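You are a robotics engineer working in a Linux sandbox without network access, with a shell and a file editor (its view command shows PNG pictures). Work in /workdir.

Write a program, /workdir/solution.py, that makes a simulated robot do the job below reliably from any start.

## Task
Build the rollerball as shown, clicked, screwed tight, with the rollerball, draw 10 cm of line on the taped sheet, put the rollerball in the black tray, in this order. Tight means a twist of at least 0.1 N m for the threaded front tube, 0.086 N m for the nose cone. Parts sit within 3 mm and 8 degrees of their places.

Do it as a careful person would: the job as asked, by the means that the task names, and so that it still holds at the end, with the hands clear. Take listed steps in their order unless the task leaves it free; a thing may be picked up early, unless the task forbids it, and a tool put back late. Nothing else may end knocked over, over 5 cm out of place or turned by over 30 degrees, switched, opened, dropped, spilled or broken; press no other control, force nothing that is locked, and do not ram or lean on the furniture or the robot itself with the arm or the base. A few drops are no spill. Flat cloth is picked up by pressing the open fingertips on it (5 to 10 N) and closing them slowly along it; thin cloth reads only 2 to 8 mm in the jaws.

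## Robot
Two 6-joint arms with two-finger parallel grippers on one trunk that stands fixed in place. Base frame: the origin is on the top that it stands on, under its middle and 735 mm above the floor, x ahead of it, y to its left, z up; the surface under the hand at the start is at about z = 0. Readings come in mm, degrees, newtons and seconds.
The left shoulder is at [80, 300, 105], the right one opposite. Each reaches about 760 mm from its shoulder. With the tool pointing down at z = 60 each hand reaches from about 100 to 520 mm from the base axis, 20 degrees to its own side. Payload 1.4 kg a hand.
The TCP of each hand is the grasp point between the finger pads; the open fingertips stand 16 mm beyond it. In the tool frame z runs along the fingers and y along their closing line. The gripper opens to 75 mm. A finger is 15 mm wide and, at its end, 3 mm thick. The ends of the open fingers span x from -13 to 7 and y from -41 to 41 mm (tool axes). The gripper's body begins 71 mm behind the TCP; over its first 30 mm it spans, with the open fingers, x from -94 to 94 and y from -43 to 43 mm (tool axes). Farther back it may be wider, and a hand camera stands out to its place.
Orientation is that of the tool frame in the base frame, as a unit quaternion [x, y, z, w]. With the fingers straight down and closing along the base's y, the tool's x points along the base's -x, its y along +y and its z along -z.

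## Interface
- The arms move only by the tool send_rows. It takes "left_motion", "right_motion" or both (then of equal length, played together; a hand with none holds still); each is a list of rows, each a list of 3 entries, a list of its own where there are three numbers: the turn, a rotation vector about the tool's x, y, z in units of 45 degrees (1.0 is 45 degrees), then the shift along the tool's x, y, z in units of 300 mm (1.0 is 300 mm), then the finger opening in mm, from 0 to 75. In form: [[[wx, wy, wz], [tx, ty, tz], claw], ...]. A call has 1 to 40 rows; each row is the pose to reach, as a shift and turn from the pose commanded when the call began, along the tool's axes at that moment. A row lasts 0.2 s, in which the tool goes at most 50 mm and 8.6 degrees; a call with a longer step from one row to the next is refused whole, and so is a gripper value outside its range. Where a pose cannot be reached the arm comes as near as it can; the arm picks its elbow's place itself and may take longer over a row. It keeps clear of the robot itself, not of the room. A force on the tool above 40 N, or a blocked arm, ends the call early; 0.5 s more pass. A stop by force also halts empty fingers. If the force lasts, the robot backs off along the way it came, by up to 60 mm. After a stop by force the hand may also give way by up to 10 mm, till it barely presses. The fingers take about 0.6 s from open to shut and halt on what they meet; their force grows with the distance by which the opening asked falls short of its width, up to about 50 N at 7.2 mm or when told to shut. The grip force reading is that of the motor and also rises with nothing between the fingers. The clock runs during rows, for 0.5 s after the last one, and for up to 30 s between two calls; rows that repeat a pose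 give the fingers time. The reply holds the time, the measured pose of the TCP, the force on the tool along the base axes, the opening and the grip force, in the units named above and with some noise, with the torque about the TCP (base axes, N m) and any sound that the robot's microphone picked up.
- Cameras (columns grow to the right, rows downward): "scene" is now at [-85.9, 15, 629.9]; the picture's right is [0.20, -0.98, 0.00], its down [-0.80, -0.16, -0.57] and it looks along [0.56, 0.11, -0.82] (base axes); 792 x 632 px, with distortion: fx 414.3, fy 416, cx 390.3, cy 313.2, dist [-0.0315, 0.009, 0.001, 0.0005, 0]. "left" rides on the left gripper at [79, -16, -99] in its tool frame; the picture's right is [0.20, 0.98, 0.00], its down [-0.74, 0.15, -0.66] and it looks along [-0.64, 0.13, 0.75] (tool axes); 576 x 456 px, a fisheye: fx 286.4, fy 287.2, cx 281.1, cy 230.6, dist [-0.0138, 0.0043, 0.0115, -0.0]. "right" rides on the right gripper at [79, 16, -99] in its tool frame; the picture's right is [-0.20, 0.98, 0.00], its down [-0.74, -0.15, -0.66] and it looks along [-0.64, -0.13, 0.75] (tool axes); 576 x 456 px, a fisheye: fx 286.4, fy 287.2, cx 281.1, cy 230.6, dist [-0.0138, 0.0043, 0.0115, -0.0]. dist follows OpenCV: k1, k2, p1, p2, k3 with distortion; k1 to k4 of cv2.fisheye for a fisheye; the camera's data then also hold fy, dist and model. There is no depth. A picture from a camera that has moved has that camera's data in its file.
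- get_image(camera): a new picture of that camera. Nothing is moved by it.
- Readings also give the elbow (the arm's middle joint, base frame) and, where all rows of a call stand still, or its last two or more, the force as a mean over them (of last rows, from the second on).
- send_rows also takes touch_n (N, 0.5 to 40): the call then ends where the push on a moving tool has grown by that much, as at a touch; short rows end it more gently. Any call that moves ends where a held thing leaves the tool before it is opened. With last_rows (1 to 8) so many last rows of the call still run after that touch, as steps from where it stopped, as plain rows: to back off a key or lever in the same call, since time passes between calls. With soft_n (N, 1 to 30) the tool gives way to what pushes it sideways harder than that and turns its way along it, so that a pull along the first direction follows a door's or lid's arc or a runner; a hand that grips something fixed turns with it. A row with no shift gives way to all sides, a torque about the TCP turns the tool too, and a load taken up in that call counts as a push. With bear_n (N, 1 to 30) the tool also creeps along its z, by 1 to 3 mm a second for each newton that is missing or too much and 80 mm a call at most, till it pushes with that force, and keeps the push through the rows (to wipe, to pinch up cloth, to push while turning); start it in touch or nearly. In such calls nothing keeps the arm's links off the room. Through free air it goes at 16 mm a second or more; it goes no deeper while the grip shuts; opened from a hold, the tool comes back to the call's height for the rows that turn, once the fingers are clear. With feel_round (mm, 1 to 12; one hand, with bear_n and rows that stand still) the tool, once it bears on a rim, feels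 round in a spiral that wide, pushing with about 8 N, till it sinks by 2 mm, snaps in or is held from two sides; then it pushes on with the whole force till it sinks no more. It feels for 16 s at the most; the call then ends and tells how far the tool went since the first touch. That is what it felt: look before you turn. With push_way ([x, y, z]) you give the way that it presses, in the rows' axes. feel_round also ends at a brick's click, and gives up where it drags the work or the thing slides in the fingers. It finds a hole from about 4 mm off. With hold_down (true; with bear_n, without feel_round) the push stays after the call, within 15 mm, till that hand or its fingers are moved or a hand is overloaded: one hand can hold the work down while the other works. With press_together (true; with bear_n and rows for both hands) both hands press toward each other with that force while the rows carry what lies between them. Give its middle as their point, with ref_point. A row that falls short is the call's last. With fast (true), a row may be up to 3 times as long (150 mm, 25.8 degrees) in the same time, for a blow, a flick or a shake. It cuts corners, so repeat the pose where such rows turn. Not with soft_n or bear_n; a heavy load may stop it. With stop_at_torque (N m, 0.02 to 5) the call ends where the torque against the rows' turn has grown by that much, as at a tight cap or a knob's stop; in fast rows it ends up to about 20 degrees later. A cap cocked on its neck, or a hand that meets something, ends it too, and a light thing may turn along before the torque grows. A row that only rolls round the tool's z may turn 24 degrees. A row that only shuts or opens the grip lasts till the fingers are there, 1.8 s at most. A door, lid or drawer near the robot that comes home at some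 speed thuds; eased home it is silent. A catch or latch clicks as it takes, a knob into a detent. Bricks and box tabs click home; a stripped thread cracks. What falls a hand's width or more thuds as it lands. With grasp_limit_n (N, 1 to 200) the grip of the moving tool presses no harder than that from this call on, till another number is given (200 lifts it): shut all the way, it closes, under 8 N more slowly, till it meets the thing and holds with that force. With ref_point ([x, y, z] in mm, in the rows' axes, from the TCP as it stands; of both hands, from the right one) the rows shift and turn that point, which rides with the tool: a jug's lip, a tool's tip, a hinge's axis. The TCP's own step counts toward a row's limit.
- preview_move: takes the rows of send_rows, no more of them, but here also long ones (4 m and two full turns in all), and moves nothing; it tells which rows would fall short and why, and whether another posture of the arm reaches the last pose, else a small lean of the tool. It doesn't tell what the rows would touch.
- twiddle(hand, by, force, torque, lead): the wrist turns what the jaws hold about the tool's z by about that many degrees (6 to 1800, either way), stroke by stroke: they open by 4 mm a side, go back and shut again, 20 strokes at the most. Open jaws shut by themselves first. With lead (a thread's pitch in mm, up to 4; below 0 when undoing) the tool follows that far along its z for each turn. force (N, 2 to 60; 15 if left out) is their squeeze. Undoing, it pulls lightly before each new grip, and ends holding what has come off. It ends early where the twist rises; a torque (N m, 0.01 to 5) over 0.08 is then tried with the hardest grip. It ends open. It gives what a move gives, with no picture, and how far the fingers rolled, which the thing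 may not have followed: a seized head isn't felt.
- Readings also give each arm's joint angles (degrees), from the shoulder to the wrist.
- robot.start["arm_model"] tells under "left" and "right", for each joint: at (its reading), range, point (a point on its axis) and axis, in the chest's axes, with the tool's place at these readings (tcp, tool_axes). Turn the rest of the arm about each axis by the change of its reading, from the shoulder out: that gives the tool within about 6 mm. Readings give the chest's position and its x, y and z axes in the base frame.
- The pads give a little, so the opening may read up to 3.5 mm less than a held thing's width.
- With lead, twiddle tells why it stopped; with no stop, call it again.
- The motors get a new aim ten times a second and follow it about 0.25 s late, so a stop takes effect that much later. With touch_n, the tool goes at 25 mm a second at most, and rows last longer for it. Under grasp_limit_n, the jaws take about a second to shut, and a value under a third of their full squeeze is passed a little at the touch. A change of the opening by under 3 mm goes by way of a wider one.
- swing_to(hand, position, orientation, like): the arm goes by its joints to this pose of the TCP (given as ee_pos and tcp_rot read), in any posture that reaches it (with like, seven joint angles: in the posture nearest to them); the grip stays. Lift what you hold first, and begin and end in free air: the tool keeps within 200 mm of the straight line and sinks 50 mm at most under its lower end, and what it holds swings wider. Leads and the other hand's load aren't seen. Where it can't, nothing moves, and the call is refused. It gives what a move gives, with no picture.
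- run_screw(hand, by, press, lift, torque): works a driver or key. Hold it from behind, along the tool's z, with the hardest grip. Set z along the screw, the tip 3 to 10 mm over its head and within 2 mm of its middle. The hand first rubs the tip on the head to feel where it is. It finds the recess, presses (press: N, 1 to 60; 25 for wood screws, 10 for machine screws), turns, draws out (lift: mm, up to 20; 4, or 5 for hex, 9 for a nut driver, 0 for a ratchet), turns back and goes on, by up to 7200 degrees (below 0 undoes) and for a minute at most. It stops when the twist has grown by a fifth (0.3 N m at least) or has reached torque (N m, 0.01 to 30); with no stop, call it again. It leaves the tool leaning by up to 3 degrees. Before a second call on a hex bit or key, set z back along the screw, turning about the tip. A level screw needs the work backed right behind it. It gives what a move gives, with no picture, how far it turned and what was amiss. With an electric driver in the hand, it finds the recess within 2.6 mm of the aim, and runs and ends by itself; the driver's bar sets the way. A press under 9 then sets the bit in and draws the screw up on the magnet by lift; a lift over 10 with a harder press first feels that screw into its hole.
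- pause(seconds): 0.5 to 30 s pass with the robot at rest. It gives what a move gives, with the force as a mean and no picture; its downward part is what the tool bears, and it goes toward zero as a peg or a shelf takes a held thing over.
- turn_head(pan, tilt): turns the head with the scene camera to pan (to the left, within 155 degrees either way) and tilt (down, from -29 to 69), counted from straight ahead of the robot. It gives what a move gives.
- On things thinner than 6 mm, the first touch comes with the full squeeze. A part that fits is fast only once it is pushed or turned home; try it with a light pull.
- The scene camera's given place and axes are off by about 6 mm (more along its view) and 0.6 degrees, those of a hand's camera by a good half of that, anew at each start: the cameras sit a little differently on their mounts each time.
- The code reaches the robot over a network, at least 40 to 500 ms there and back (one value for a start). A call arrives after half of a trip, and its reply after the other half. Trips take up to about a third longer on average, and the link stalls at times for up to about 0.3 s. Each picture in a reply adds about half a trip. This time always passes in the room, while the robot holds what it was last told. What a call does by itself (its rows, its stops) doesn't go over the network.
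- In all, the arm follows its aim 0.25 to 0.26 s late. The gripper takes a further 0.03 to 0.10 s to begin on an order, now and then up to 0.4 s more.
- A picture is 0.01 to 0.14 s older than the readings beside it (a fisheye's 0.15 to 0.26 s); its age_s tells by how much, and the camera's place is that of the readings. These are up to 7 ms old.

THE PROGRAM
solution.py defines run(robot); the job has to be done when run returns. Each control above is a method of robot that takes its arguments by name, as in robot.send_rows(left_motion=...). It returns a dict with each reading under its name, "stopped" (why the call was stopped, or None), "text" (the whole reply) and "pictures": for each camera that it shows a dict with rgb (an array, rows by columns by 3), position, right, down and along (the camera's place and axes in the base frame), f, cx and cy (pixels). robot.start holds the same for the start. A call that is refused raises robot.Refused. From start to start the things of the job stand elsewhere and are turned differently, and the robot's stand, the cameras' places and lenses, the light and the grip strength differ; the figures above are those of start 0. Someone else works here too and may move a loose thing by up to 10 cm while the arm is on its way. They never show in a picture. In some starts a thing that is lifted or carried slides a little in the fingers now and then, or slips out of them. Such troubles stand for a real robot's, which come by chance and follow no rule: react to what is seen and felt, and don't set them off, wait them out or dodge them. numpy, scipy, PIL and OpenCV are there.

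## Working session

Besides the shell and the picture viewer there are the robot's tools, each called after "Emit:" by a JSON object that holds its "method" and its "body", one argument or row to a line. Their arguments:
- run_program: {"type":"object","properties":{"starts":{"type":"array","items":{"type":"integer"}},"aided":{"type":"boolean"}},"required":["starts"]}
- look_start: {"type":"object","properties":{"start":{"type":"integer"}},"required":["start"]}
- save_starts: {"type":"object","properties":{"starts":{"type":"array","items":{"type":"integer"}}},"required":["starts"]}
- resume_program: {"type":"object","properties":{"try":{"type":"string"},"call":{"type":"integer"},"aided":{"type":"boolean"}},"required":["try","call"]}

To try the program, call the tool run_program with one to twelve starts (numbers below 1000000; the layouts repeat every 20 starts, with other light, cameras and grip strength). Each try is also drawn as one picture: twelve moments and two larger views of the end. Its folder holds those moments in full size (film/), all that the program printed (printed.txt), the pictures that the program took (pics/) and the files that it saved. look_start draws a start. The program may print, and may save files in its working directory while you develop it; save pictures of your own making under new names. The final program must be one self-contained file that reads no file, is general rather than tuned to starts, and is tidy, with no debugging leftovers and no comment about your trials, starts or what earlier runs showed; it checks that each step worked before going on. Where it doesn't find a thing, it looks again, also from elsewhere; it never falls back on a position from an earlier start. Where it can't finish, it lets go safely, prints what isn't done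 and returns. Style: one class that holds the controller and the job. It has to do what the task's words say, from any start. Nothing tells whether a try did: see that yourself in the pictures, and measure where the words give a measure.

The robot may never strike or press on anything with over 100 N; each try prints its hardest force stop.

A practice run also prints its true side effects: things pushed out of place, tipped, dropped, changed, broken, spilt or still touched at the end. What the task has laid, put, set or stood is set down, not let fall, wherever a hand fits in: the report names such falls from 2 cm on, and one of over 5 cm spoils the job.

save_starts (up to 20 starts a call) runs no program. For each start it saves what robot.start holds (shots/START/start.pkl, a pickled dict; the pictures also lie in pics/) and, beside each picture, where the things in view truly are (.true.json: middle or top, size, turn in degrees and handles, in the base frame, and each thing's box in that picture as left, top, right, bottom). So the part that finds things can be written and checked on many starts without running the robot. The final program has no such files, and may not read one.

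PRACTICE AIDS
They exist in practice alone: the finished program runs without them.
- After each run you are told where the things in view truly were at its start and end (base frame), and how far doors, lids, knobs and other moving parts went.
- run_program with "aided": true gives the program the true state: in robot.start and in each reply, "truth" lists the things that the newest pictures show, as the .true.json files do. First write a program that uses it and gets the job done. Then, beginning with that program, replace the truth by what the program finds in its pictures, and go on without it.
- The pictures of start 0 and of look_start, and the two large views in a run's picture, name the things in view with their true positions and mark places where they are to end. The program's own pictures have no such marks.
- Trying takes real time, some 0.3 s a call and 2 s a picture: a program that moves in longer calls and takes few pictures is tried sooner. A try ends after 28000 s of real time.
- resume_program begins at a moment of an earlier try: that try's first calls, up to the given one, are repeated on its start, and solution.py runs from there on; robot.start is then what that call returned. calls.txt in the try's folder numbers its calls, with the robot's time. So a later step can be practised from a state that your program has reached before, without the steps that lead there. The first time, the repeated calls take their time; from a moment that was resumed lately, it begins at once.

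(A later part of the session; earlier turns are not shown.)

View /workdir/v/lines044.png

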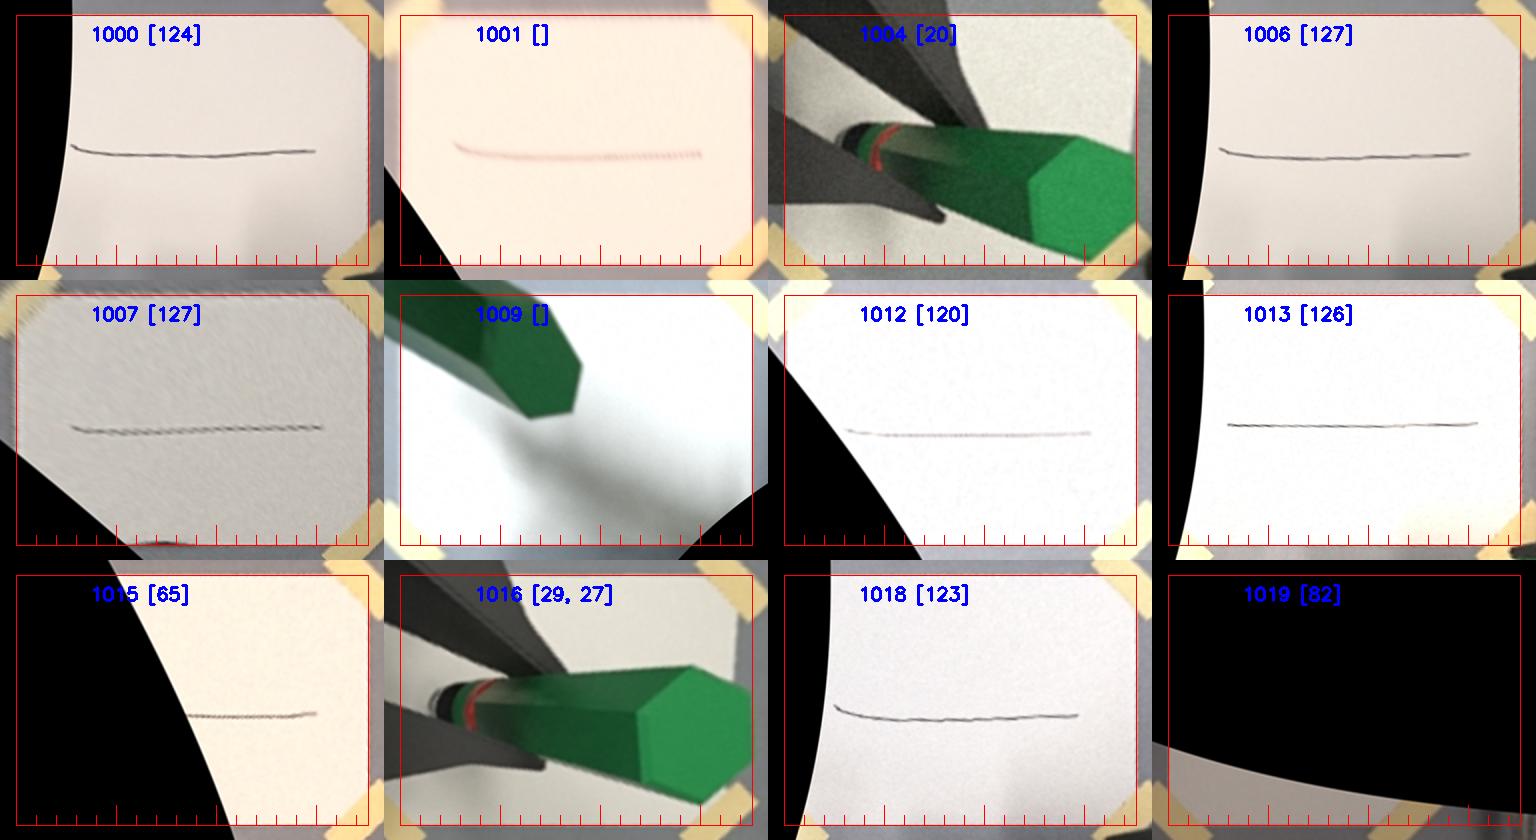

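View /workdir/v/ends044.png

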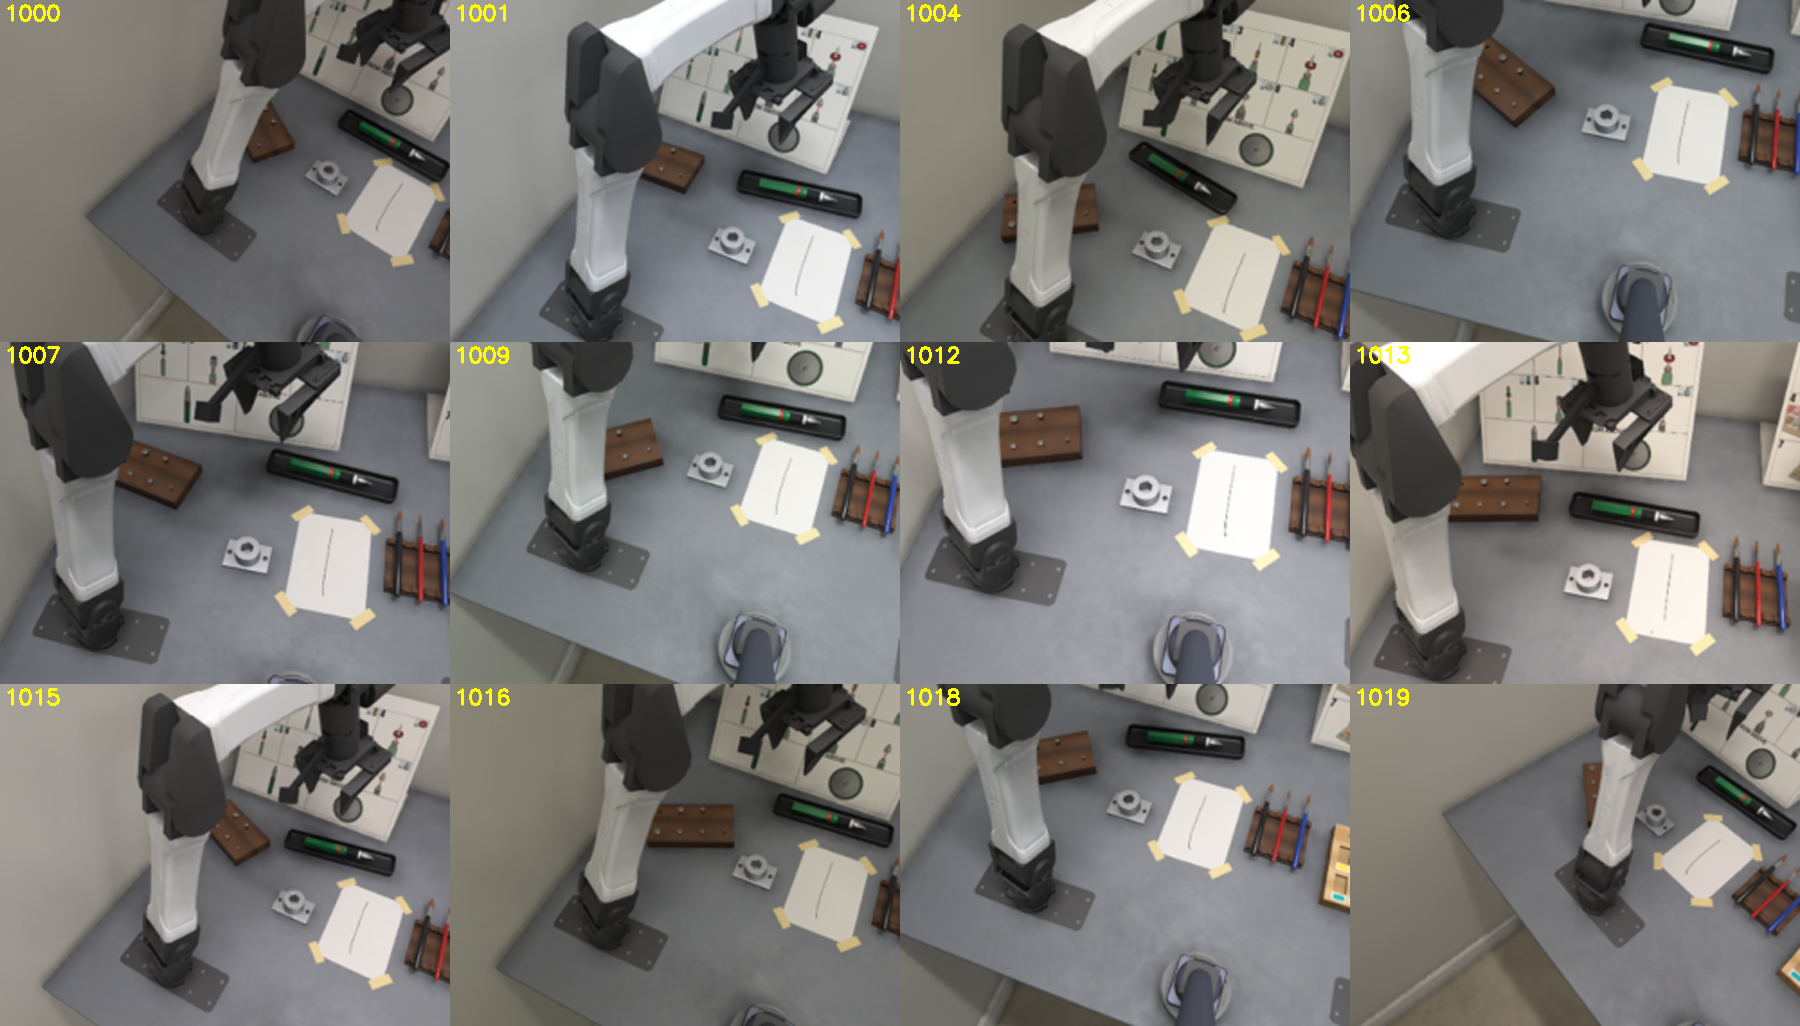

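Emit:
{"method": "run_program", "body": {
  "starts": [2002,2003,2005,2008,2010,2011,2014,2017,3004,3009,3016,3019]
}}

```text
start 2002: the program ran to its end; ended at 732 s after 399 calls; force stops 0; side effects: none; picture: runs/045_start2002/film.png
truly, at the start (base frame, mm): brass balance weight middle [232.0, 296.0, 36.0], turned -97.0 degrees; red band middle [249.0, 427.0, 29.0], turned -97.0 degrees; black grip sleeve middle [289.0, 333.0, 39.0], turned -97.0 degrees; white ring middle [243.0, 383.0, 29.0], turned -97.0 degrees; ink refill middle [300.0, 420.0, 68.0], turned -97.0 degrees; threaded front tube middle [295.0, 376.0, 52.0], turned -97.0 degrees; nose cone middle [238.0, 339.0, 39.0], turned -97.0 degrees; rollerball middle [270.0, 160.0, 54.0], turned -90.0 degrees; taped sheet middle [290.0, 25.0, 0.0], its own corners [[202.0, 87.0, 0.0], [202.0, -37.0, 0.0], [378.0, -37.0, 0.0], [378.0, 87.0, 0.0]], 100% lying open; tray top [435.0, 188.0, 4.0], turned -79.0 degrees; square water flask middle [420.0, -330.0, 31.0], turned -90.0 degrees; flask cap middle [420.0, -260.0, 8.0], turned -90.0 degrees; mixing dish middle [420.0, -410.0, 9.0], turned -90.0 degrees; black tray middle [435.0, 188.0, 8.0], turned -79.0 degrees; paint caddy middle [275.0, -340.0, 14.0], turned -90.0 degrees; pen parts board middle [266.0, 358.0, 18.0], turned -97.0 degrees
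truly, at the end (base frame, mm): red band middle [440.0, 187.0, 14.0], turned -168.0 degrees; black grip sleeve middle [445.0, 159.0, 14.0], turned -168.0 degrees; white ring middle [449.0, 143.0, 14.0], turned -168.0 degrees; threaded front tube middle [445.0, 159.0, 14.0], turned 12.0 degrees; nose cone middle [452.0, 129.0, 14.0], turned 12.0 degrees; rollerball middle [433.0, 219.0, 14.0], turned -168.0 degrees; taped sheet middle [290.0, 25.0, 0.0], its own corners [[202.0, 87.0, 0.0], [202.0, -37.0, 0.0], [378.0, -37.0, 0.0], [378.0, 87.0, 0.0]], 100% lying open; tray top [435.0, 188.0, 4.0], turned -79.0 degrees; square water flask middle [420.0, -330.0, 31.0], turned -90.0 degrees; flask cap middle [420.0, -260.0, 8.0], turned -90.0 degrees; mixing dish middle [420.0, -410.0, 9.0], turned -90.0 degrees; paint caddy middle [275.0, -340.0, 14.0], turned -90.0 degrees; black tray middle [435.0, 188.0, 8.0], turned -79.0 degrees; medium blue brush middle [323.0, -152.0, 18.0], turned -90.0 degrees; thin red brush middle [323.0, -116.0, 17.0], turned -90.0 degrees; brush rest middle [303.0, -115.0, 9.0], turned -90.0 degrees
The line is 124 mm long.
The job is done.

start 2003: the program ran to its end; ended at 663 s after 391 calls; force stops 0; side effects: none; picture: runs/045_start2003/film.png
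truly, at the start (base frame, mm): brass balance weight middle [239.0, 289.0, 36.0], turned -119.0 degrees; red band middle [304.0, 404.0, 29.0], turned -119.0 degrees; black grip sleeve middle [306.0, 302.0, 39.0], turned -119.0 degrees; white ring middle [282.0, 366.0, 29.0], turned -119.0 degrees; ink refill middle [349.0, 379.0, 68.0], turned -119.0 degrees; threaded front tube middle [328.0, 341.0, 52.0], turned -119.0 degrees; nose cone middle [261.0, 327.0, 39.0], turned -119.0 degrees; rollerball middle [270.0, 160.0, 54.0], turned -90.0 degrees; taped sheet middle [290.0, 25.0, 0.0], its own corners [[202.0, 87.0, 0.0], [202.0, -37.0, 0.0], [378.0, -37.0, 0.0], [378.0, 87.0, 0.0]], 100% lying open; tray top [453.0, 102.0, 4.0], turned -89.0 degrees; square water flask middle [420.0, -330.0, 31.0], turned -90.0 degrees; flask cap middle [420.0, -260.0, 8.0], turned -90.0 degrees; pen parts board middle [294.0, 334.0, 18.0], turned -119.0 degrees; mixing dish middle [420.0, -410.0, 9.0], turned -90.0 degrees; paint caddy middle [275.0, -340.0, 14.0], turned -90.0 degrees; medium blue brush middle [323.0, -152.0, 18.0], turned -90.0 degrees
truly, at the end (base frame, mm): red band middle [454.0, 102.0, 14.0], turned -179.0 degrees; black grip sleeve middle [455.0, 73.0, 15.0], turned -179.0 degrees; white ring middle [456.0, 58.0, 15.0], turned -178.0 degrees; threaded front tube middle [455.0, 74.0, 15.0], turned 1.0 degrees; nose cone middle [456.0, 43.0, 14.0], turned 1.0 degrees; rollerball middle [454.0, 134.0, 15.0], turned -179.0 degrees; taped sheet middle [290.0, 25.0, 0.0], its own corners [[202.0, 87.0, 0.0], [202.0, -37.0, 0.0], [378.0, -37.0, 0.0], [378.0, 87.0, 0.0]], 100% lying open; tray top [453.0, 102.0, 4.0], turned -89.0 degrees; square water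 flask middle [420.0, -330.0, 31.0], turned -90.0 degrees; flask cap middle [420.0, -260.0, 8.0], turned -90.0 degrees; mixing dish middle [420.0, -410.0, 9.0], turned -90.0 degrees; paint caddy middle [275.0, -340.0, 14.0], turned -90.0 degrees; medium blue brush middle [323.0, -152.0, 18.0], turned -90.0 degrees; black tray middle [453.0, 102.0, 8.0], turned -89.0 degrees; thin red brush middle [323.0, -116.0, 17.0], turned -90.0 degrees; brush rest middle [303.0, -115.0, 9.0], turned -90.0 degrees
The line is 124 mm long.
The job is done.

start 2005: the program ran to its end; ended at 762 s after 386 calls; force stops 0; side effects: none; picture: runs/045_start2005/film.png
truly, at the start (base frame, mm): brass balance weight middle [243.0, 267.0, 36.0], turned -82.0 degrees; red band middle [225.0, 398.0, 29.0], turned -82.0 degrees; black grip sleeve middle [289.0, 318.0, 39.0], turned -82.0 degrees; white ring middle [231.0, 354.0, 29.0], turned -82.0 degrees; ink refill middle [277.0, 405.0, 68.0], turned -82.0 degrees; threaded front tube middle [283.0, 361.0, 52.0], turned -82.0 degrees; nose cone middle [237.0, 310.0, 39.0], turned -82.0 degrees; rollerball middle [270.0, 160.0, 54.0], turned -90.0 degrees; taped sheet middle [290.0, 25.0, 0.0], its own corners [[202.0, 87.0, 0.0], [202.0, -37.0, 0.0], [378.0, -37.0, 0.0], [378.0, 87.0, 0.0]], 100% lying open; tray top [381.0, 246.0, 4.0], turned 94.0 degrees; square water flask middle [420.0, -330.0, 31.0], turned -90.0 degrees; black tray middle [381.0, 246.0, 8.0], turned 94.0 degrees; flask cap middle [420.0, -260.0, 8.0], turned -90.0 degrees; mixing dish middle [420.0, -410.0, 9.0], turned -90.0 degrees; paint caddy middle [275.0, -340.0, 14.0], turned -90.0 degrees; pen parts board middle [260.0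, 336.0, 18.0], turned -82.0 degrees
truly, at the end (base frame, mm): red band middle [371.0, 242.0, 14.0], turned 2.0 degrees; black grip sleeve middle [372.0, 213.0, 14.0], turned 2.0 degrees; white ring middle [373.0, 198.0, 14.0], turned 2.0 degrees; threaded front tube middle [372.0, 214.0, 14.0], turned -178.0 degrees; nose cone middle [373.0, 183.0, 14.0], turned -178.0 degrees; rollerball middle [370.0, 275.0, 14.0], turned 2.0 degrees; taped sheet middle [290.0, 25.0, 0.0], its own corners [[202.0, 87.0, 0.0], [202.0, -37.0, 0.0], [378.0, -37.0, 0.0], [378.0, 87.0, 0.0]], 100% lying open; tray top [381.0, 246.0, 4.0], turned 94.0 degrees; square water flask middle [420.0, -330.0, 31.0], turned -90.0 degrees; flask cap middle [420.0, -260.0, 8.0], turned -90.0 degrees; mixing dish middle [420.0, -410.0, 9.0], turned -90.0 degrees; paint caddy middle [275.0, -340.0, 14.0], turned -90.0 degrees; medium blue brush middle [323.0, -152.0, 18.0], turned -90.0 degrees; black tray middle [381.0, 246.0, 8.0], turned 94.0 degrees; thin red brush middle [323.0, -116.0, 17.0], turned -90.0 degrees; brush rest middle [303.0, -115.0, 9.0], turned -90.0 degrees
The line is 122 mm long.
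The job is done.

start 2008: the program ran to its end; ended at 647 s after 386 calls; force stops 0; side effects: none; picture: runs/045_start2008/film.png
truly, at the start (base frame, mm): brass balance weight middle [318.0, 253.0, 36.0], turned -97.0 degrees; red band middle [334.0, 384.0, 29.0], turned -97.0 degrees; black grip sleeve middle [375.0, 290.0, 39.0], turned -97.0 degrees; white ring middle [329.0, 340.0, 29.0], turned -97.0 degrees; ink refill middle [386.0, 377.0, 68.0], turned -97.0 degrees; threaded front tube middle [380.0, 334.0, 52.0], turned -97.0 degrees; nose cone middle [323.0, 296.0, 39.0], turned -97.0 degrees; rollerball middle [220.0, 110.0, 54.0], turned -90.0 degrees; taped sheet middle [240.0, -25.0, 0.0], its own corners [[152.0, 37.0, 0.0], [152.0, -87.0, 0.0], [328.0, -87.0, 0.0], [328.0, 37.0, 0.0]], 100% lying open; tray top [399.0, 48.0, 4.0], turned -85.0 degrees; flask cap middle [370.0, -310.0, 8.0], turned -90.0 degrees; pen parts board middle [352.0, 315.0, 18.0], turned -97.0 degrees; square water flask middle [370.0, -380.0, 31.0], turned -90.0 degrees; medium blue brush middle [273.0, -202.0, 18.0], turned -90.0 degrees; mixing dish middle [370.0, -460.0, 9.0], turned -90.0 degrees; leaflet middle [594.0, -395.0, 133.0], turned -90.0 degrees
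truly, at the end (base frame, mm): red band middle [396.0, 48.0, 14.0], turned -175.0 degrees; black grip sleeve middle [399.0, 19.0, 14.0], turned -175.0 degrees; white ring middle [400.0, 4.0, 14.0], turned -175.0 degrees; threaded front tube middle [399.0, 20.0, 14.0], turned -175.0 degrees; nose cone middle [401.0, -11.0, 14.0], turned -174.0 degrees; rollerball middle [393.0, 81.0, 14.0], turned -175.0 degrees; taped sheet middle [240.0, -25.0, 0.0], its own corners [[152.0, 37.0, 0.0], [152.0, -87.0, 0.0], [328.0, -87.0, 0.0], [328.0, 37.0, 0.0]], 100% lying open; tray top [399.0, 48.0, 4.0], turned -85.0 degrees; flask cap middle [370.0, -310.0, 8.0], turned -90.0 degrees; square water flask middle [370.0, -380.0, 31.0], turned -90.0 degrees; medium blue brush middle [273.0, -202.0, 18.0], turned -90.0 degrees; mixing dish middle [370.0, -460.0, 9.0], turned -90.0 degrees; black tray middle [399.0, 48.0, 8.0], turned -85.0 degrees; leaflet middle [594.0, -395.0, 133.0], turned -90.0 degrees; thin red brush middle [273.0, -166.0, 17.0], turned -90.0 degrees; paint caddy middle [225.0, -390.0, 14.0], turned -90.0 degrees
The line is 128 mm long.
The job is done.

start 2010: the program ran to its end; ended at 728 s after 449 calls; force stops 0; side effects: none; picture: runs/045_start2010/film.png
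truly, at the start (base frame, mm): brass balance weight middle [240.0, 353.0, 36.0], turned -126.0 degrees; red band middle [319.0, 460.0, 29.0], turned -126.0 degrees; black grip sleeve middle [308.0, 358.0, 39.0], turned -126.0 degrees; white ring middle [293.0, 424.0, 29.0], turned -126.0 degrees; ink refill middle [361.0, 429.0, 68.0], turned -126.0 degrees; threaded front tube middle [334.0, 393.0, 52.0], turned -126.0 degrees; nose cone middle [266.0, 389.0, 39.0], turned -126.0 degrees; rollerball middle [270.0, 210.0, 54.0], turned -90.0 degrees; taped sheet middle [290.0, 75.0, 0.0], its own corners [[202.0, 137.0, 0.0], [202.0, 13.0, 0.0], [378.0, 13.0, 0.0], [378.0, 137.0, 0.0]], 100% lying open; tray top [479.0, 116.0, 4.0], turned -97.0 degrees; square water flask middle [420.0, -280.0, 31.0], turned -90.0 degrees; mixing dish middle [420.0, -360.0, 9.0], turned -90.0 degrees; flask cap middle [420.0, -210.0, 8.0], turned -90.0 degrees; paint caddy middle [275.0, -290.0, 14.0], turned -90.0 degrees; pen parts board middle [300.0, 391.0, 18.0], turned -126.0 degrees; black tray middle [479.0, 116.0, 8.0], turned -97.0 degrees
truly, at the end (base frame, mm): red band middle [477.0, 114.0, 14.0], turned 173.0 degrees; black grip sleeve middle [474.0, 86.0, 14.0], turned 173.0 degrees; white ring middle [471.0, 70.0, 14.0], turned 173.0 degrees; threaded front tube middle [473.0, 86.0, 14.0], turned 173.0 degrees; nose cone middle [470.0, 55.0, 14.0], turned -7.0 degrees; rollerball middle [481.0, 147.0, 14.0], turned 173.0 degrees; taped sheet middle [290.0, 75.0, 0.0], its own corners [[202.0, 137.0, 0.0], [202.0, 13.0, 0.0], [378.0, 13.0, 0.0], [378.0, 137.0, 0.0]], 100% lying open; tray top [479.0, 116.0, 4.0], turned -97.0 degrees; square water flask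 middle [420.0, -280.0, 31.0], turned -90.0 degrees; mixing dish middle [420.0, -360.0, 9.0], turned -90.0 degrees; flask cap middle [420.0, -210.0, 8.0], turned -90.0 degrees; paint caddy middle [275.0, -290.0, 14.0], turned -90.0 degrees; black tray middle [479.0, 116.0, 8.0], turned -97.0 degrees; leaflet middle [644.0, -295.0, 133.0], turned -90.0 degrees; medium blue brush middle [323.0, -102.0, 18.0], turned -90.0 degrees; thin red brush middle [323.0, -66.0, 17.0], turned -90.0 degrees
Trouble: only 76 mm of the line show.
Trouble: only 98 mm of the line show.
The line is 116 mm long.
The job is done.

start 2011: the program ran to its end; ended at 629 s after 376 calls; force stops 0; side effects: none; picture: runs/045_start2011/film.png
truly, at the start (base frame, mm): brass balance weight middle [259.0, 283.0, 36.0], turned -50.0 degrees; black grip sleeve middle [271.0, 350.0, 39.0], turned -50.0 degrees; white ring middle [203.0, 350.0, 29.0], turned -50.0 degrees; ink refill middle [215.0, 417.0, 68.0], turned -50.0 degrees; threaded front tube middle [243.0, 383.0, 52.0], turned -50.0 degrees; nose cone middle [231.0, 316.0, 39.0], turned -50.0 degrees; rollerball middle [270.0, 160.0, 54.0], turned -90.0 degrees; taped sheet middle [290.0, 25.0, 0.0], its own corners [[202.0, 87.0, 0.0], [202.0, -37.0, 0.0], [378.0, -37.0, 0.0], [378.0, 87.0, 0.0]], 100% lying open; tray top [447.0, 148.0, 4.0], turned -90.0 degrees; square water flask middle [420.0, -330.0, 31.0], turned -90.0 degrees; flask cap middle [420.0, -260.0, 8.0], turned -90.0 degrees; mixing dish middle [420.0, -410.0, 9.0], turned -90.0 degrees; paint caddy middle [275.0, -340.0, 14.0], turned -90.0 degrees; black tray middle [447.0, 148.0, 8.0], turned -90.0 degrees; pen parts board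 middle [237.0, 350.0, 18.0], turned -50.0 degrees; medium blue brush middle [323.0, -152.0, 18.0], turned -90.0 degrees
truly, at the end (base frame, mm): red band middle [447.0, 142.0, 14.0], turned -180.0 degrees; black grip sleeve middle [447.0, 113.0, 14.0], turned -180.0 degrees; white ring middle [447.0, 98.0, 14.0], turned -180.0 degrees; threaded front tube middle [447.0, 114.0, 14.0], turned -180.0 degrees; nose cone middle [447.0, 83.0, 14.0], turned -179.0 degrees; rollerball middle [446.0, 175.0, 14.0], turned -180.0 degrees; taped sheet middle [290.0, 25.0, 0.0], its own corners [[202.0, 87.0, 0.0], [202.0, -37.0, 0.0], [378.0, -37.0, 0.0], [378.0, 87.0, 0.0]], 100% lying open; tray top [447.0, 148.0, 4.0], turned -90.0 degrees; square water flask middle [420.0, -330.0, 31.0], turned -90.0 degrees; flask cap middle [420.0, -260.0, 8.0], turned -90.0 degrees; mixing dish middle [420.0, -410.0, 9.0], turned -90.0 degrees; paint caddy middle [275.0, -340.0, 14.0], turned -90.0 degrees; black tray middle [447.0, 148.0, 8.0], turned -90.0 degrees; medium blue brush middle [323.0, -152.0, 18.0], turned -90.0 degrees; thin red brush middle [323.0, -116.0, 17.0], turned -90.0 degrees; brush rest middle [303.0, -115.0, 9.0], turned -90.0 degrees
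The line is 128 mm long.
The job is done.

start 2014: the program ran to its end; ended at 705 s after 363 calls; force stops 0; side effects: none; picture: runs/045_start2014/film.png
truly, at the start (base frame, mm): brass balance weight middle [267.0, 278.0, 36.0], turned -77.0 degrees; red band middle [237.0, 407.0, 29.0], turned -77.0 degrees; black grip sleeve middle [308.0, 332.0, 39.0], turned -77.0 degrees; white ring middle [247.0, 364.0, 29.0], turned -77.0 degrees; ink refill middle [288.0, 418.0, 68.0], turned -77.0 degrees; threaded front tube middle [298.0, 375.0, 52.0], turned -77.0 degrees; nose cone middle [257.0, 321.0, 39.0], turned -77.0 degrees; rollerball middle [270.0, 160.0, 54.0], turned -90.0 degrees; taped sheet middle [290.0, 25.0, 0.0], its own corners [[202.0, 87.0, 0.0], [202.0, -37.0, 0.0], [378.0, -37.0, 0.0], [378.0, 87.0, 0.0]], 100% lying open; tray top [452.0, 132.0, 4.0], turned -88.0 degrees; square water flask middle [420.0, -330.0, 31.0], turned -90.0 degrees; flask cap middle [420.0, -260.0, 8.0], turned -90.0 degrees; pen parts board middle [278.0, 348.0, 18.0], turned -77.0 degrees; mixing dish middle [420.0, -410.0, 9.0], turned -90.0 degrees; paint caddy middle [275.0, -340.0, 14.0], turned -90.0 degrees; medium blue brush middle [323.0, -152.0, 18.0], turned -90.0 degrees
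truly, at the end (base frame, mm): red band middle [451.0, 132.0, 14.0], turned -178.0 degrees; black grip sleeve middle [452.0, 103.0, 14.0], turned -178.0 degrees; white ring middle [453.0, 88.0, 14.0], turned -178.0 degrees; threaded front tube middle [452.0, 104.0, 14.0], turned -177.0 degrees; nose cone middle [453.0, 73.0, 14.0], turned -177.0 degrees; rollerball middle [449.0, 165.0, 15.0], turned -178.0 degrees; taped sheet middle [290.0, 25.0, 0.0], its own corners [[202.0, 87.0, 0.0], [202.0, -37.0, 0.0], [378.0, -37.0, 0.0], [378.0, 87.0, 0.0]], 100% lying open; tray top [452.0, 132.0, 4.0], turned -88.0 degrees; square water flask middle [420.0, -330.0, 31.0], turned -90.0 degrees; flask cap middle [420.0, -260.0, 8.0], turned -90.0 degrees; mixing dish middle [420.0, -410.0, 9.0], turned -90.0 degrees; paint caddy middle [275.0, -340.0, 14.0], turned -90.0 degrees; medium blue brush middle [323.0, -152.0, 18.0], turned -90.0 degrees; black tray middle [452.0, 132.0, 8.0], turned -88.0 degrees; thin red brush middle [323.0, -116.0, 17.0], turned -90.0 degrees; brush rest middle [303.0, -115.0, 9.0], turned -90.0 degrees
The line is 126 mm long.
The job is done.

start 2017: the program ran to its end; ended at 733 s after 393 calls; force stops 0; side effects: none; picture: runs/045_start2017/film.png
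truly, at the start (base frame, mm): brass balance weight middle [296.0, 263.0, 36.0], turned -88.0 degrees; red band middle [292.0, 395.0, 29.0], turned -88.0 degrees; black grip sleeve middle [347.0, 309.0, 39.0], turned -88.0 degrees; white ring middle [294.0, 351.0, 29.0], turned -88.0 degrees; ink refill middle [344.0, 397.0, 68.0], turned -88.0 degrees; threaded front tube middle [346.0, 353.0, 52.0], turned -88.0 degrees; nose cone middle [295.0, 307.0, 39.0], turned -88.0 degrees; rollerball middle [270.0, 160.0, 54.0], turned -90.0 degrees; taped sheet middle [290.0, 25.0, 0.0], its own corners [[202.0, 87.0, 0.0], [202.0, -37.0, 0.0], [378.0, -37.0, 0.0], [378.0, 87.0, 0.0]], 100% lying open; tray top [425.0, 72.0, 4.0], turned -83.0 degrees; square water flask middle [420.0, -330.0, 31.0], turned -90.0 degrees; flask cap middle [420.0, -260.0, 8.0], turned -90.0 degrees; pen parts board middle [320.0, 330.0, 18.0], turned -88.0 degrees; mixing dish middle [420.0, -410.0, 9.0], turned -90.0 degrees; paint caddy middle [275.0, -340.0, 14.0], turned -90.0 degrees; medium blue brush middle [323.0, -152.0, 18.0], turned -90.0 degrees
truly, at the end (base frame, mm): red band middle [426.0, 67.0, 14.0], turned -172.0 degrees; black grip sleeve middle [430.0, 39.0, 15.0], turned -172.0 degrees; white ring middle [432.0, 23.0, 14.0], turned -172.0 degrees; threaded front tube middle [430.0, 39.0, 15.0], turned -172.0 degrees; nose cone middle [434.0, 9.0, 15.0], turned -172.0 degrees; rollerball middle [422.0, 100.0, 15.0], turned -172.0 degrees; taped sheet middle [290.0, 25.0, 0.0], its own corners [[202.0, 87.0, 0.0], [202.0, -37.0, 0.0], [378.0, -37.0, 0.0], [378.0, 87.0, 0.0]], 100% lying open; tray top [425.0, 72.0, 4.0], turned -83.0 degrees; square water flask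 middle [420.0, -330.0, 31.0], turned -90.0 degrees; flask cap middle [420.0, -260.0, 8.0], turned -90.0 degrees; mixing dish middle [420.0, -410.0, 9.0], turned -90.0 degrees; paint caddy middle [275.0, -340.0, 14.0], turned -90.0 degrees; medium blue brush middle [323.0, -152.0, 18.0], turned -90.0 degrees; black tray middle [425.0, 72.0, 8.0], turned -83.0 degrees; thin red brush middle [323.0, -116.0, 17.0], turned -90.0 degrees; brush rest middle [303.0, -115.0, 9.0], turned -90.0 degrees
The line is 122 mm long.
The job is done.

start 3004: the program ran to its end; ended at 664 s after 377 calls; force stops 0; side effects: none; picture: runs/045_start3004/film.png
truly, at the start (base frame, mm): brass balance weight middle [269.0, 351.0, 36.0], turned -55.0 degrees; red band middle [194.0, 460.0, 29.0], turned -55.0 degrees; black grip sleeve middle [287.0, 417.0, 39.0], turned -55.0 degrees; white ring middle [219.0, 424.0, 29.0], turned -55.0 degrees; ink refill middle [236.0, 490.0, 68.0], turned -55.0 degrees; threaded front tube middle [261.0, 453.0, 52.0], turned -55.0 degrees; nose cone middle [244.0, 388.0, 39.0], turned -55.0 degrees; rollerball middle [270.0, 210.0, 54.0], turned -90.0 degrees; taped sheet middle [290.0, 75.0, 0.0], its own corners [[202.0, 137.0, 0.0], [202.0, 13.0, 0.0], [378.0, 13.0, 0.0], [378.0, 137.0, 0.0]], 100% lying open; tray top [441.0, 240.0, 4.0], turned -104.0 degrees; square water flask middle [420.0, -280.0, 31.0], turned -90.0 degrees; mixing dish middle [420.0, -360.0, 9.0], turned -90.0 degrees; black tray middle [441.0, 240.0, 8.0], turned -104.0 degrees; flask cap middle [420.0, -210.0, 8.0], turned -90.0 degrees; paint caddy middle [275.0, -290.0, 14.0], turned -90.0 degrees; pen parts board middle [253.0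, 420.0, 18.0], turned -55.0 degrees
truly, at the end (base frame, mm): red band middle [437.0, 238.0, 14.0], turned 166.0 degrees; black grip sleeve middle [430.0, 210.0, 14.0], turned 166.0 degrees; white ring middle [426.0, 195.0, 14.0], turned 166.0 degrees; threaded front tube middle [430.0, 211.0, 14.0], turned 166.0 degrees; nose cone middle [423.0, 181.0, 14.0], turned 166.0 degrees; rollerball middle [444.0, 270.0, 14.0], turned 166.0 degrees; taped sheet middle [290.0, 75.0, 0.0], its own corners [[202.0, 137.0, 0.0], [202.0, 13.0, 0.0], [378.0, 13.0, 0.0], [378.0, 137.0, 0.0]], 100% lying open; tray top [441.0, 240.0, 4.0], turned -104.0 degrees; square water flask middle [420.0, -280.0, 31.0], turned -90.0 degrees; mixing dish middle [420.0, -360.0, 9.0], turned -90.0 degrees; flask cap middle [420.0, -210.0, 8.0], turned -90.0 degrees; paint caddy middle [275.0, -290.0, 14.0], turned -90.0 degrees; black tray middle [441.0, 240.0, 8.0], turned -104.0 degrees; medium blue brush middle [323.0, -102.0, 18.0], turned -90.0 degrees; leaflet middle [644.0, -295.0, 133.0], turned -90.0 degrees; leaflet middle [616.0, 218.0, 133.0], turned -90.0 degrees
Trouble: the taped sheet was not found.
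The line is 124 mm long.
The job is done.

start 3009: the program ran to its end; ended at 771 s after 403 calls; force stops 0; side effects: none; picture: runs/045_start3009/film.png
truly, at the start (base frame, mm): brass balance weight middle [262.0, 273.0, 36.0], turned -53.0 degrees; black grip sleeve middle [277.0, 339.0, 39.0], turned -53.0 degrees; white ring middle [209.0, 343.0, 29.0], turned -53.0 degrees; ink refill middle [224.0, 410.0, 68.0], turned -53.0 degrees; threaded front tube middle [251.0, 375.0, 52.0], turned -53.0 degrees; nose cone middle [235.0, 308.0, 39.0], turned -53.0 degrees; rollerball middle [270.0, 160.0, 54.0], turned -90.0 degrees; taped sheet middle [290.0, 25.0, 0.0], its own corners [[202.0, 87.0, 0.0], [202.0, -37.0, 0.0], [378.0, -37.0, 0.0], [378.0, 87.0, 0.0]], 100% lying open; tray top [427.0, 71.0, 4.0], turned -84.0 degrees; square water flask middle [420.0, -330.0, 31.0], turned -90.0 degrees; flask cap middle [420.0, -260.0, 8.0], turned -90.0 degrees; mixing dish middle [420.0, -410.0, 9.0], turned -90.0 degrees; paint caddy middle [275.0, -340.0, 14.0], turned -90.0 degrees; pen parts board middle [243.0, 341.0, 18.0], turned -53.0 degrees; medium blue brush middle [323.0, -152.0, 18.0], turned -90.0 degrees; thin red brush middle [323.0, -116.0, 17.0], turned -90.0 degrees
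truly, at the end (base frame, mm): red band middle [429.0, 71.0, 14.0], turned -174.0 degrees; black grip sleeve middle [432.0, 43.0, 14.0], turned -174.0 degrees; white ring middle [433.0, 27.0, 14.0], turned -174.0 degrees; threaded front tube middle [431.0, 43.0, 14.0], turned -174.0 degrees; nose cone middle [435.0, 12.0, 14.0], turned -172.0 degrees; rollerball middle [425.0, 104.0, 15.0], turned -174.0 degrees; taped sheet middle [290.0, 25.0, 0.0], its own corners [[202.0, 87.0, 0.0], [202.0, -37.0, 0.0], [378.0, -37.0, 0.0], [378.0, 87.0, 0.0]], 100% lying open; tray top [427.0, 71.0, 4.0], turned -84.0 degrees; square water flask middle [420.0, -330.0, 31.0], turned -90.0 degrees; flask cap middle [420.0, -260.0, 8.0], turned -90.0 degrees; mixing dish middle [420.0, -410.0, 9.0], turned -90.0 degrees; paint caddy middle [275.0, -340.0, 14.0], turned -90.0 degrees; medium blue brush middle [323.0, -152.0, 18.0], turned -90.0 degrees; black tray middle [427.0, 71.0, 8.0], turned -84.0 degrees; leaflet middle [598.0, 160.0, 133.0], turned -87.0 degrees; thin red brush middle [323.0, -116.0, 17.0], turned -90.0 degrees
The line is 124 mm long.
The job is done.

start 3016: the program ran to its end; ended at 622 s after 404 calls; force stops 0; side effects: none; picture: runs/045_start3016/film.png
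truly, at the start (base frame, mm): brass balance weight middle [317.0, 194.0, 36.0], turned -66.0 degrees; red band middle [265.0, 315.0, 29.0], turned -66.0 degrees; black grip sleeve middle [347.0, 255.0, 39.0], turned -66.0 degrees; white ring middle [282.0, 274.0, 29.0], turned -66.0 degrees; ink refill middle [312.0, 335.0, 68.0], turned -66.0 degrees; threaded front tube middle [330.0, 295.0, 52.0], turned -66.0 degrees; nose cone middle [312.0, 228.0, 39.0], turned 56.0 degrees; rollerball middle [270.0, 110.0, 54.0], turned -90.0 degrees; taped sheet middle [290.0, -25.0, 0.0], its own corners [[202.0, 37.0, 0.0], [202.0, -87.0, 0.0], [378.0, -87.0, 0.0], [378.0, 37.0, 0.0]], 100% lying open; tray top [450.0, 8.0, 4.0], turned -88.0 degrees; flask cap middle [420.0, -310.0, 8.0], turned -90.0 degrees; square water flask middle [420.0, -380.0, 31.0], turned -90.0 degrees; pen parts board middle [315.0, 265.0, 18.0], turned -66.0 degrees; medium blue brush middle [323.0, -202.0, 18.0], turned -90.0 degrees; paint caddy middle [275.0, -390.0, 14.0], turned -90.0 degrees; thin red brush middle [323.0, -166.0, 17.0], turned -90.0 degrees
truly, at the end (base frame, mm): red band middle [451.0, 5.0, 14.0], turned -178.0 degrees; black grip sleeve middle [452.0, -24.0, 14.0], turned -179.0 degrees; white ring middle [452.0, -39.0, 13.0], turned -179.0 degrees; threaded front tube middle [452.0, -24.0, 14.0], turned -178.0 degrees; nose cone middle [452.0, -54.0, 14.0], turned 177.0 degrees; rollerball middle [450.0, 37.0, 15.0], turned -179.0 degrees; taped sheet middle [290.0, -25.0, 0.0], its own corners [[202.0, 37.0, 0.0], [202.0, -87.0, 0.0], [378.0, -87.0, 0.0], [378.0, 37.0, 0.0]], 100% lying open; tray top [451.0, 8.0, 4.0], turned -88.0 degrees; flask cap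 middle [420.0, -310.0, 8.0], turned -90.0 degrees; square water flask middle [420.0, -380.0, 31.0], turned -90.0 degrees; medium blue brush middle [323.0, -202.0, 18.0], turned -90.0 degrees; paint caddy middle [275.0, -390.0, 14.0], turned -90.0 degrees; thin red brush middle [323.0, -166.0, 17.0], turned -90.0 degrees; mixing dish middle [420.0, -460.0, 9.0], turned -90.0 degrees; brush rest middle [303.0, -165.0, 9.0], turned -90.0 degrees; thick black brush middle [323.0, -130.0, 19.0], turned -90.0 degrees
The line is 126 mm long.
The job is done.

start 3019: the program ran to its end; ended at 679 s after 399 calls; force stops 0; side effects: none; picture: runs/045_start3019/film.png
truly, at the start (base frame, mm): brass balance weight middle [177.0, 444.0, 36.0], turned -124.0 degrees; red band middle [251.0, 554.0, 29.0], turned -124.0 degrees; black grip sleeve middle [244.0, 452.0, 39.0], turned -124.0 degrees; white ring middle [226.0, 517.0, 29.0], turned -124.0 degrees; ink refill middle [294.0, 524.0, 68.0], turned -124.0 degrees; threaded front tube middle [269.0, 488.0, 52.0], turned -124.0 degrees; nose cone middle [201.0, 481.0, 39.0], turned -124.0 degrees; rollerball middle [270.0, 360.0, 54.0], turned -90.0 degrees; taped sheet middle [290.0, 225.0, 0.0], its own corners [[202.0, 287.0, 0.0], [202.0, 163.0, 0.0], [378.0, 163.0, 0.0], [378.0, 287.0, 0.0]], 100% lying open; tray top [458.0, 268.0, 4.0], turned -88.0 degrees; mixing dish middle [420.0, -210.0, 9.0], turned -90.0 degrees; pen parts board middle [235.0, 484.0, 18.0], turned -124.0 degrees; square water flask middle [420.0, -130.0, 31.0], turned -90.0 degrees; paint caddy middle [275.0, -140.0, 14.0], turned -90.0 degrees; flask cap middle [420.0, -60.0, 8.0], turned -90.0 degrees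; leaflet middle [644.0, -145.0, 133.0], turned -90.0 degrees
truly, at the end (base frame, mm): red band middle [456.0, 262.0, 15.0], turned -178.0 degrees; black grip sleeve middle [458.0, 233.0, 14.0], turned -178.0 degrees; white ring middle [458.0, 217.0, 15.0], turned -178.0 degrees; threaded front tube middle [457.0, 233.0, 14.0], turned 2.0 degrees; nose cone middle [458.0, 202.0, 14.0], turned 2.0 degrees; rollerball middle [455.0, 294.0, 14.0], turned -178.0 degrees; taped sheet middle [290.0, 225.0, 0.0], its own corners [[202.0, 287.0, 0.0], [202.0, 163.0, 0.0], [378.0, 163.0, 0.0], [378.0, 287.0, 0.0]], 100% lying open; tray top [458.0, 268.0, 4.0], turned -88.0 degrees; mixing dish middle [420.0, -210.0, 9.0], turned -90.0 degrees; square water flask middle [420.0, -130.0, 31.0], turned -90.0 degrees; black tray middle [458.0, 268.0, 8.0], turned -88.0 degrees; paint caddy middle [275.0, -140.0, 14.0], turned -90.0 degrees; leaflet middle [621.0, 397.0, 133.0], turned -93.0 degrees; flask cap middle [420.0, -60.0, 8.0], turned -90.0 degrees; pen parts board middle [235.0, 484.0, 18.0], turned -124.0 degrees; leaflet middle [644.0, -145.0, 133.0], turned -90.0 degrees
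The line is 122 mm long.
The job is done.
```

View /workdir/runs/045_start2010/film.png

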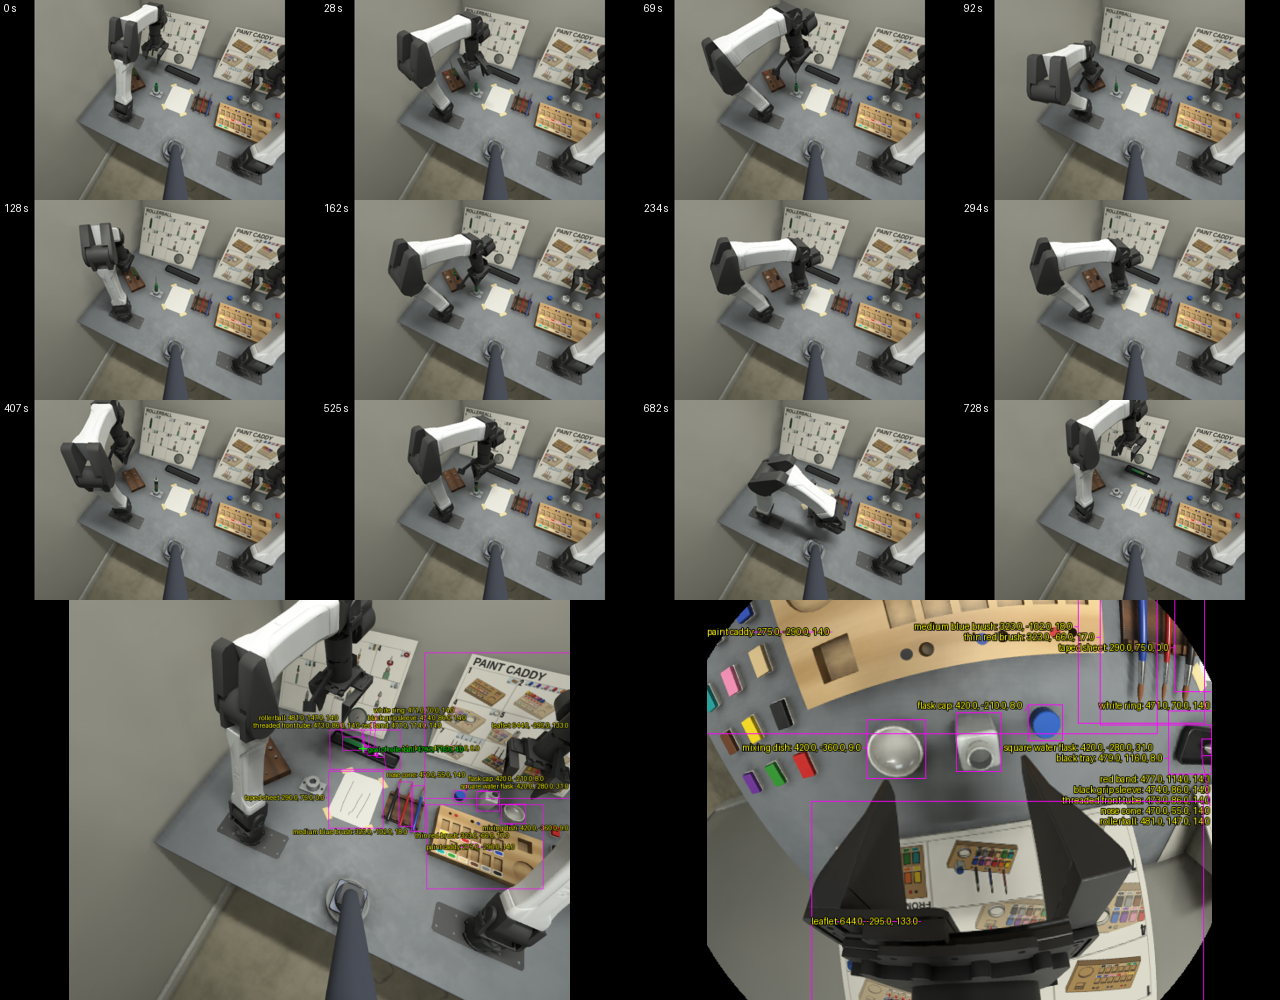

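```bash
cd /workdir; ls runs/045_start2010 runs/045_start2010/film; ls runs/045_start2010/pics | grep png | tail -30; tail -90 runs/045_start2010/calls.txt | cut -c1-200; ls dev dev/src
```

```text
runs/045_start2010:
calls.txt
film
film.png
pics
printed.txt
solution.py

runs/045_start2010/film:
00_0s.png
01_28s.png
02_69s.png
03_92s.png
04_128s.png
05_162s.png
06_234s.png
07_294s.png
08_407s.png
09_525s.png
10_682s.png
11_728s.png
295_left.png
297_left.png
299_left.png
305_left.png
307_left.png
312_left.png
314_left.png
322_left.png
326_left.png
330_left.png
393_left.png
395_left.png
402_left.png
412_left.png
421_left.png
423_left.png
432_left.png
435_left.png
436_left.png
439_left.png
448_left.png
451_left.png
452_left.png
461_left.png
468_left.png
470_left.png
480_left.png
482_left.png
485_left.png
498_left.png
360 564.4 s send_rows
361 566.5 s send_rows
362 568.2 s send_rows
363 569.4 s send_rows
364 570.4 s send_rows
365 571.9 s send_rows
366 575.1 s send_rows
367 575.2 s get_image
368 577.2 s send_rows
369 578.2 s send_rows
370 579.2 s send_rows
371 580.3 s send_rows
372 581.9 s send_rows
373 583.7 s send_rows
374 584.9 s send_rows
375 585.0 s get_image
376 590.0 s send_rows
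377 590.1 s get_image
378 592.0 s send_rows
379 594.2 s send_rows
380 595.6 s send_rows
381 596.7 s send_rows
382 603.4 s send_rows
383 604.6 s send_rows
384 609.9 s send_rows
385 611.9 s send_rows
386 612.1 s get_image
387 613.9 s send_rows
388 614.0 s get_image
389 614.3 s get_image
390 620.7 s send_rows
391 622.9 s send_rows
392 623.0 s get_image
393 625.2 s send_rows
394 627.1 s send_rows
395 628.5 s send_rows
396 629.7 s send_rows
397 636.4 s send_rows
398 637.6 s send_rows
399 642.9 s send_rows
400 644.3 s send_rows
401 644.4 s get_image
402 646.3 s send_rows
403 646.4 s get_image
404 646.8 s get_image
405 652.4 s send_rows
406 653.5 s send_rows
407 655.5 s send_rows
408 657.3 s send_rows
409 658.4 s send_rows
410 659.5 s send_rows
411 660.9 s send_rows
412 664.1 s send_rows
413 664.3 s get_image
414 666.2 s send_rows
415 667.2 s send_rows
416 668.5 s send_rows
417 669.9 s send_rows
418 671.8 s send_rows
419 673.0 s send_rows
420 673.1 s get_image
421 678.0 s send_rows
422 678.2 s get_image
423 680.1 s send_rows
424 682.1 s send_rows
425 683.8 s send_rows
426 685.0 s send_rows
427 691.6 s send_rows
428 692.9 s send_rows
429 698.2 s send_rows
430 700.5 s send_rows
431 700.6 s get_image
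432 702.6 s send_rows
433 702.7 s get_image
434 707.5 s send_rows
435 708.8 s send_rows
436 708.9 s get_image
437 711.0 s send_rows
438 712.1 s send_rows
439 713.1 s send_rows
440 714.1 s send_rows
441 715.2 s send_rows
442 716.5 s send_rows
443 718.0 s send_rows
444 719.4 s send_rows
445 720.8 s send_rows
446 722.2 s send_rows
447 725.6 s send_rows
448 725.7 s get_image
449 728.4 s send_rows
dev:
003_start0.pkl
003_start5.pkl
005_start0.fit
005_start17.fit
__pycache__
base.py
c1.py
c2.py
c3.py
e1.py
e2.py
e3.py
e4.py
e5.py
ed.py
eng.py
f1.py
f10.py
f2.py
f3.py
f4.py
f5.py
f6.py
f7.py
f8.py
f9.py
fingers.pkl
fits.py
g1.py
g2.py
geo.py
h1.py
hook.py
k1.py
kin.py
lab.py
lg.py
lines.py
lj.py
m1.py
mk.sh
mkset.py
mos.py
off.py
pnp.py
pnp2.py
r1.py
rp.py
sim.py
src
src_v1
src_v10
src_v11
src_v2
src_v3
src_v4
src_v5
src_v6
src_v7
src_v8
src_v9
t1.py
t10.py
t11.py
t12.py
t13.py
t13s.py
t14.py
t15.py
t16.py
t17.py
t18.py
t19.py
t2.py
t20.py
t21.py
t22.py
t23.py
t24.py
t25.py
t26.py
t27.py
t28.py
t29.py
t3.py
t30.py
t31.py
t32.py
t33.py
t34.py
t35.py
t36.py
t37.py
t38.py
t39.py
t4.py
t40.py
t41.py
t42.py
t43.py
t44.py
t45.py
t46.py
t47.py
t48.py
t49.py
t5.py
t50.py
t51.py
t52.py
t53.py
t54.py
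t55.py
t56.py
t57.py
t58.py
t59.py
t6.py
t60.py
t61.py
t62.py
t63.py
t64.py
t65.py
t66.py
t67.py
t68.py
t69.py
t7.py
t8.py
t9.py
var.txt
w1.py
w2.py
x1.py
x10.py
x11.py
x12.py
x13.py
x2.py
x3.py
x4.py
x5.py
x6.py
x7.py
x8.py
x9.py
y1.py
y10.py
y11.py
y2.py
y3.py
y4.py
y5.py
y6.py
y7.py
y8.py
y9.py

dev/src:
00_head.py
10_geom.py
20_solids.py
25_things.py
30_vision.py
35_search.py
40_job.py
42_parts.py
44_pen.py
49_run.py
```

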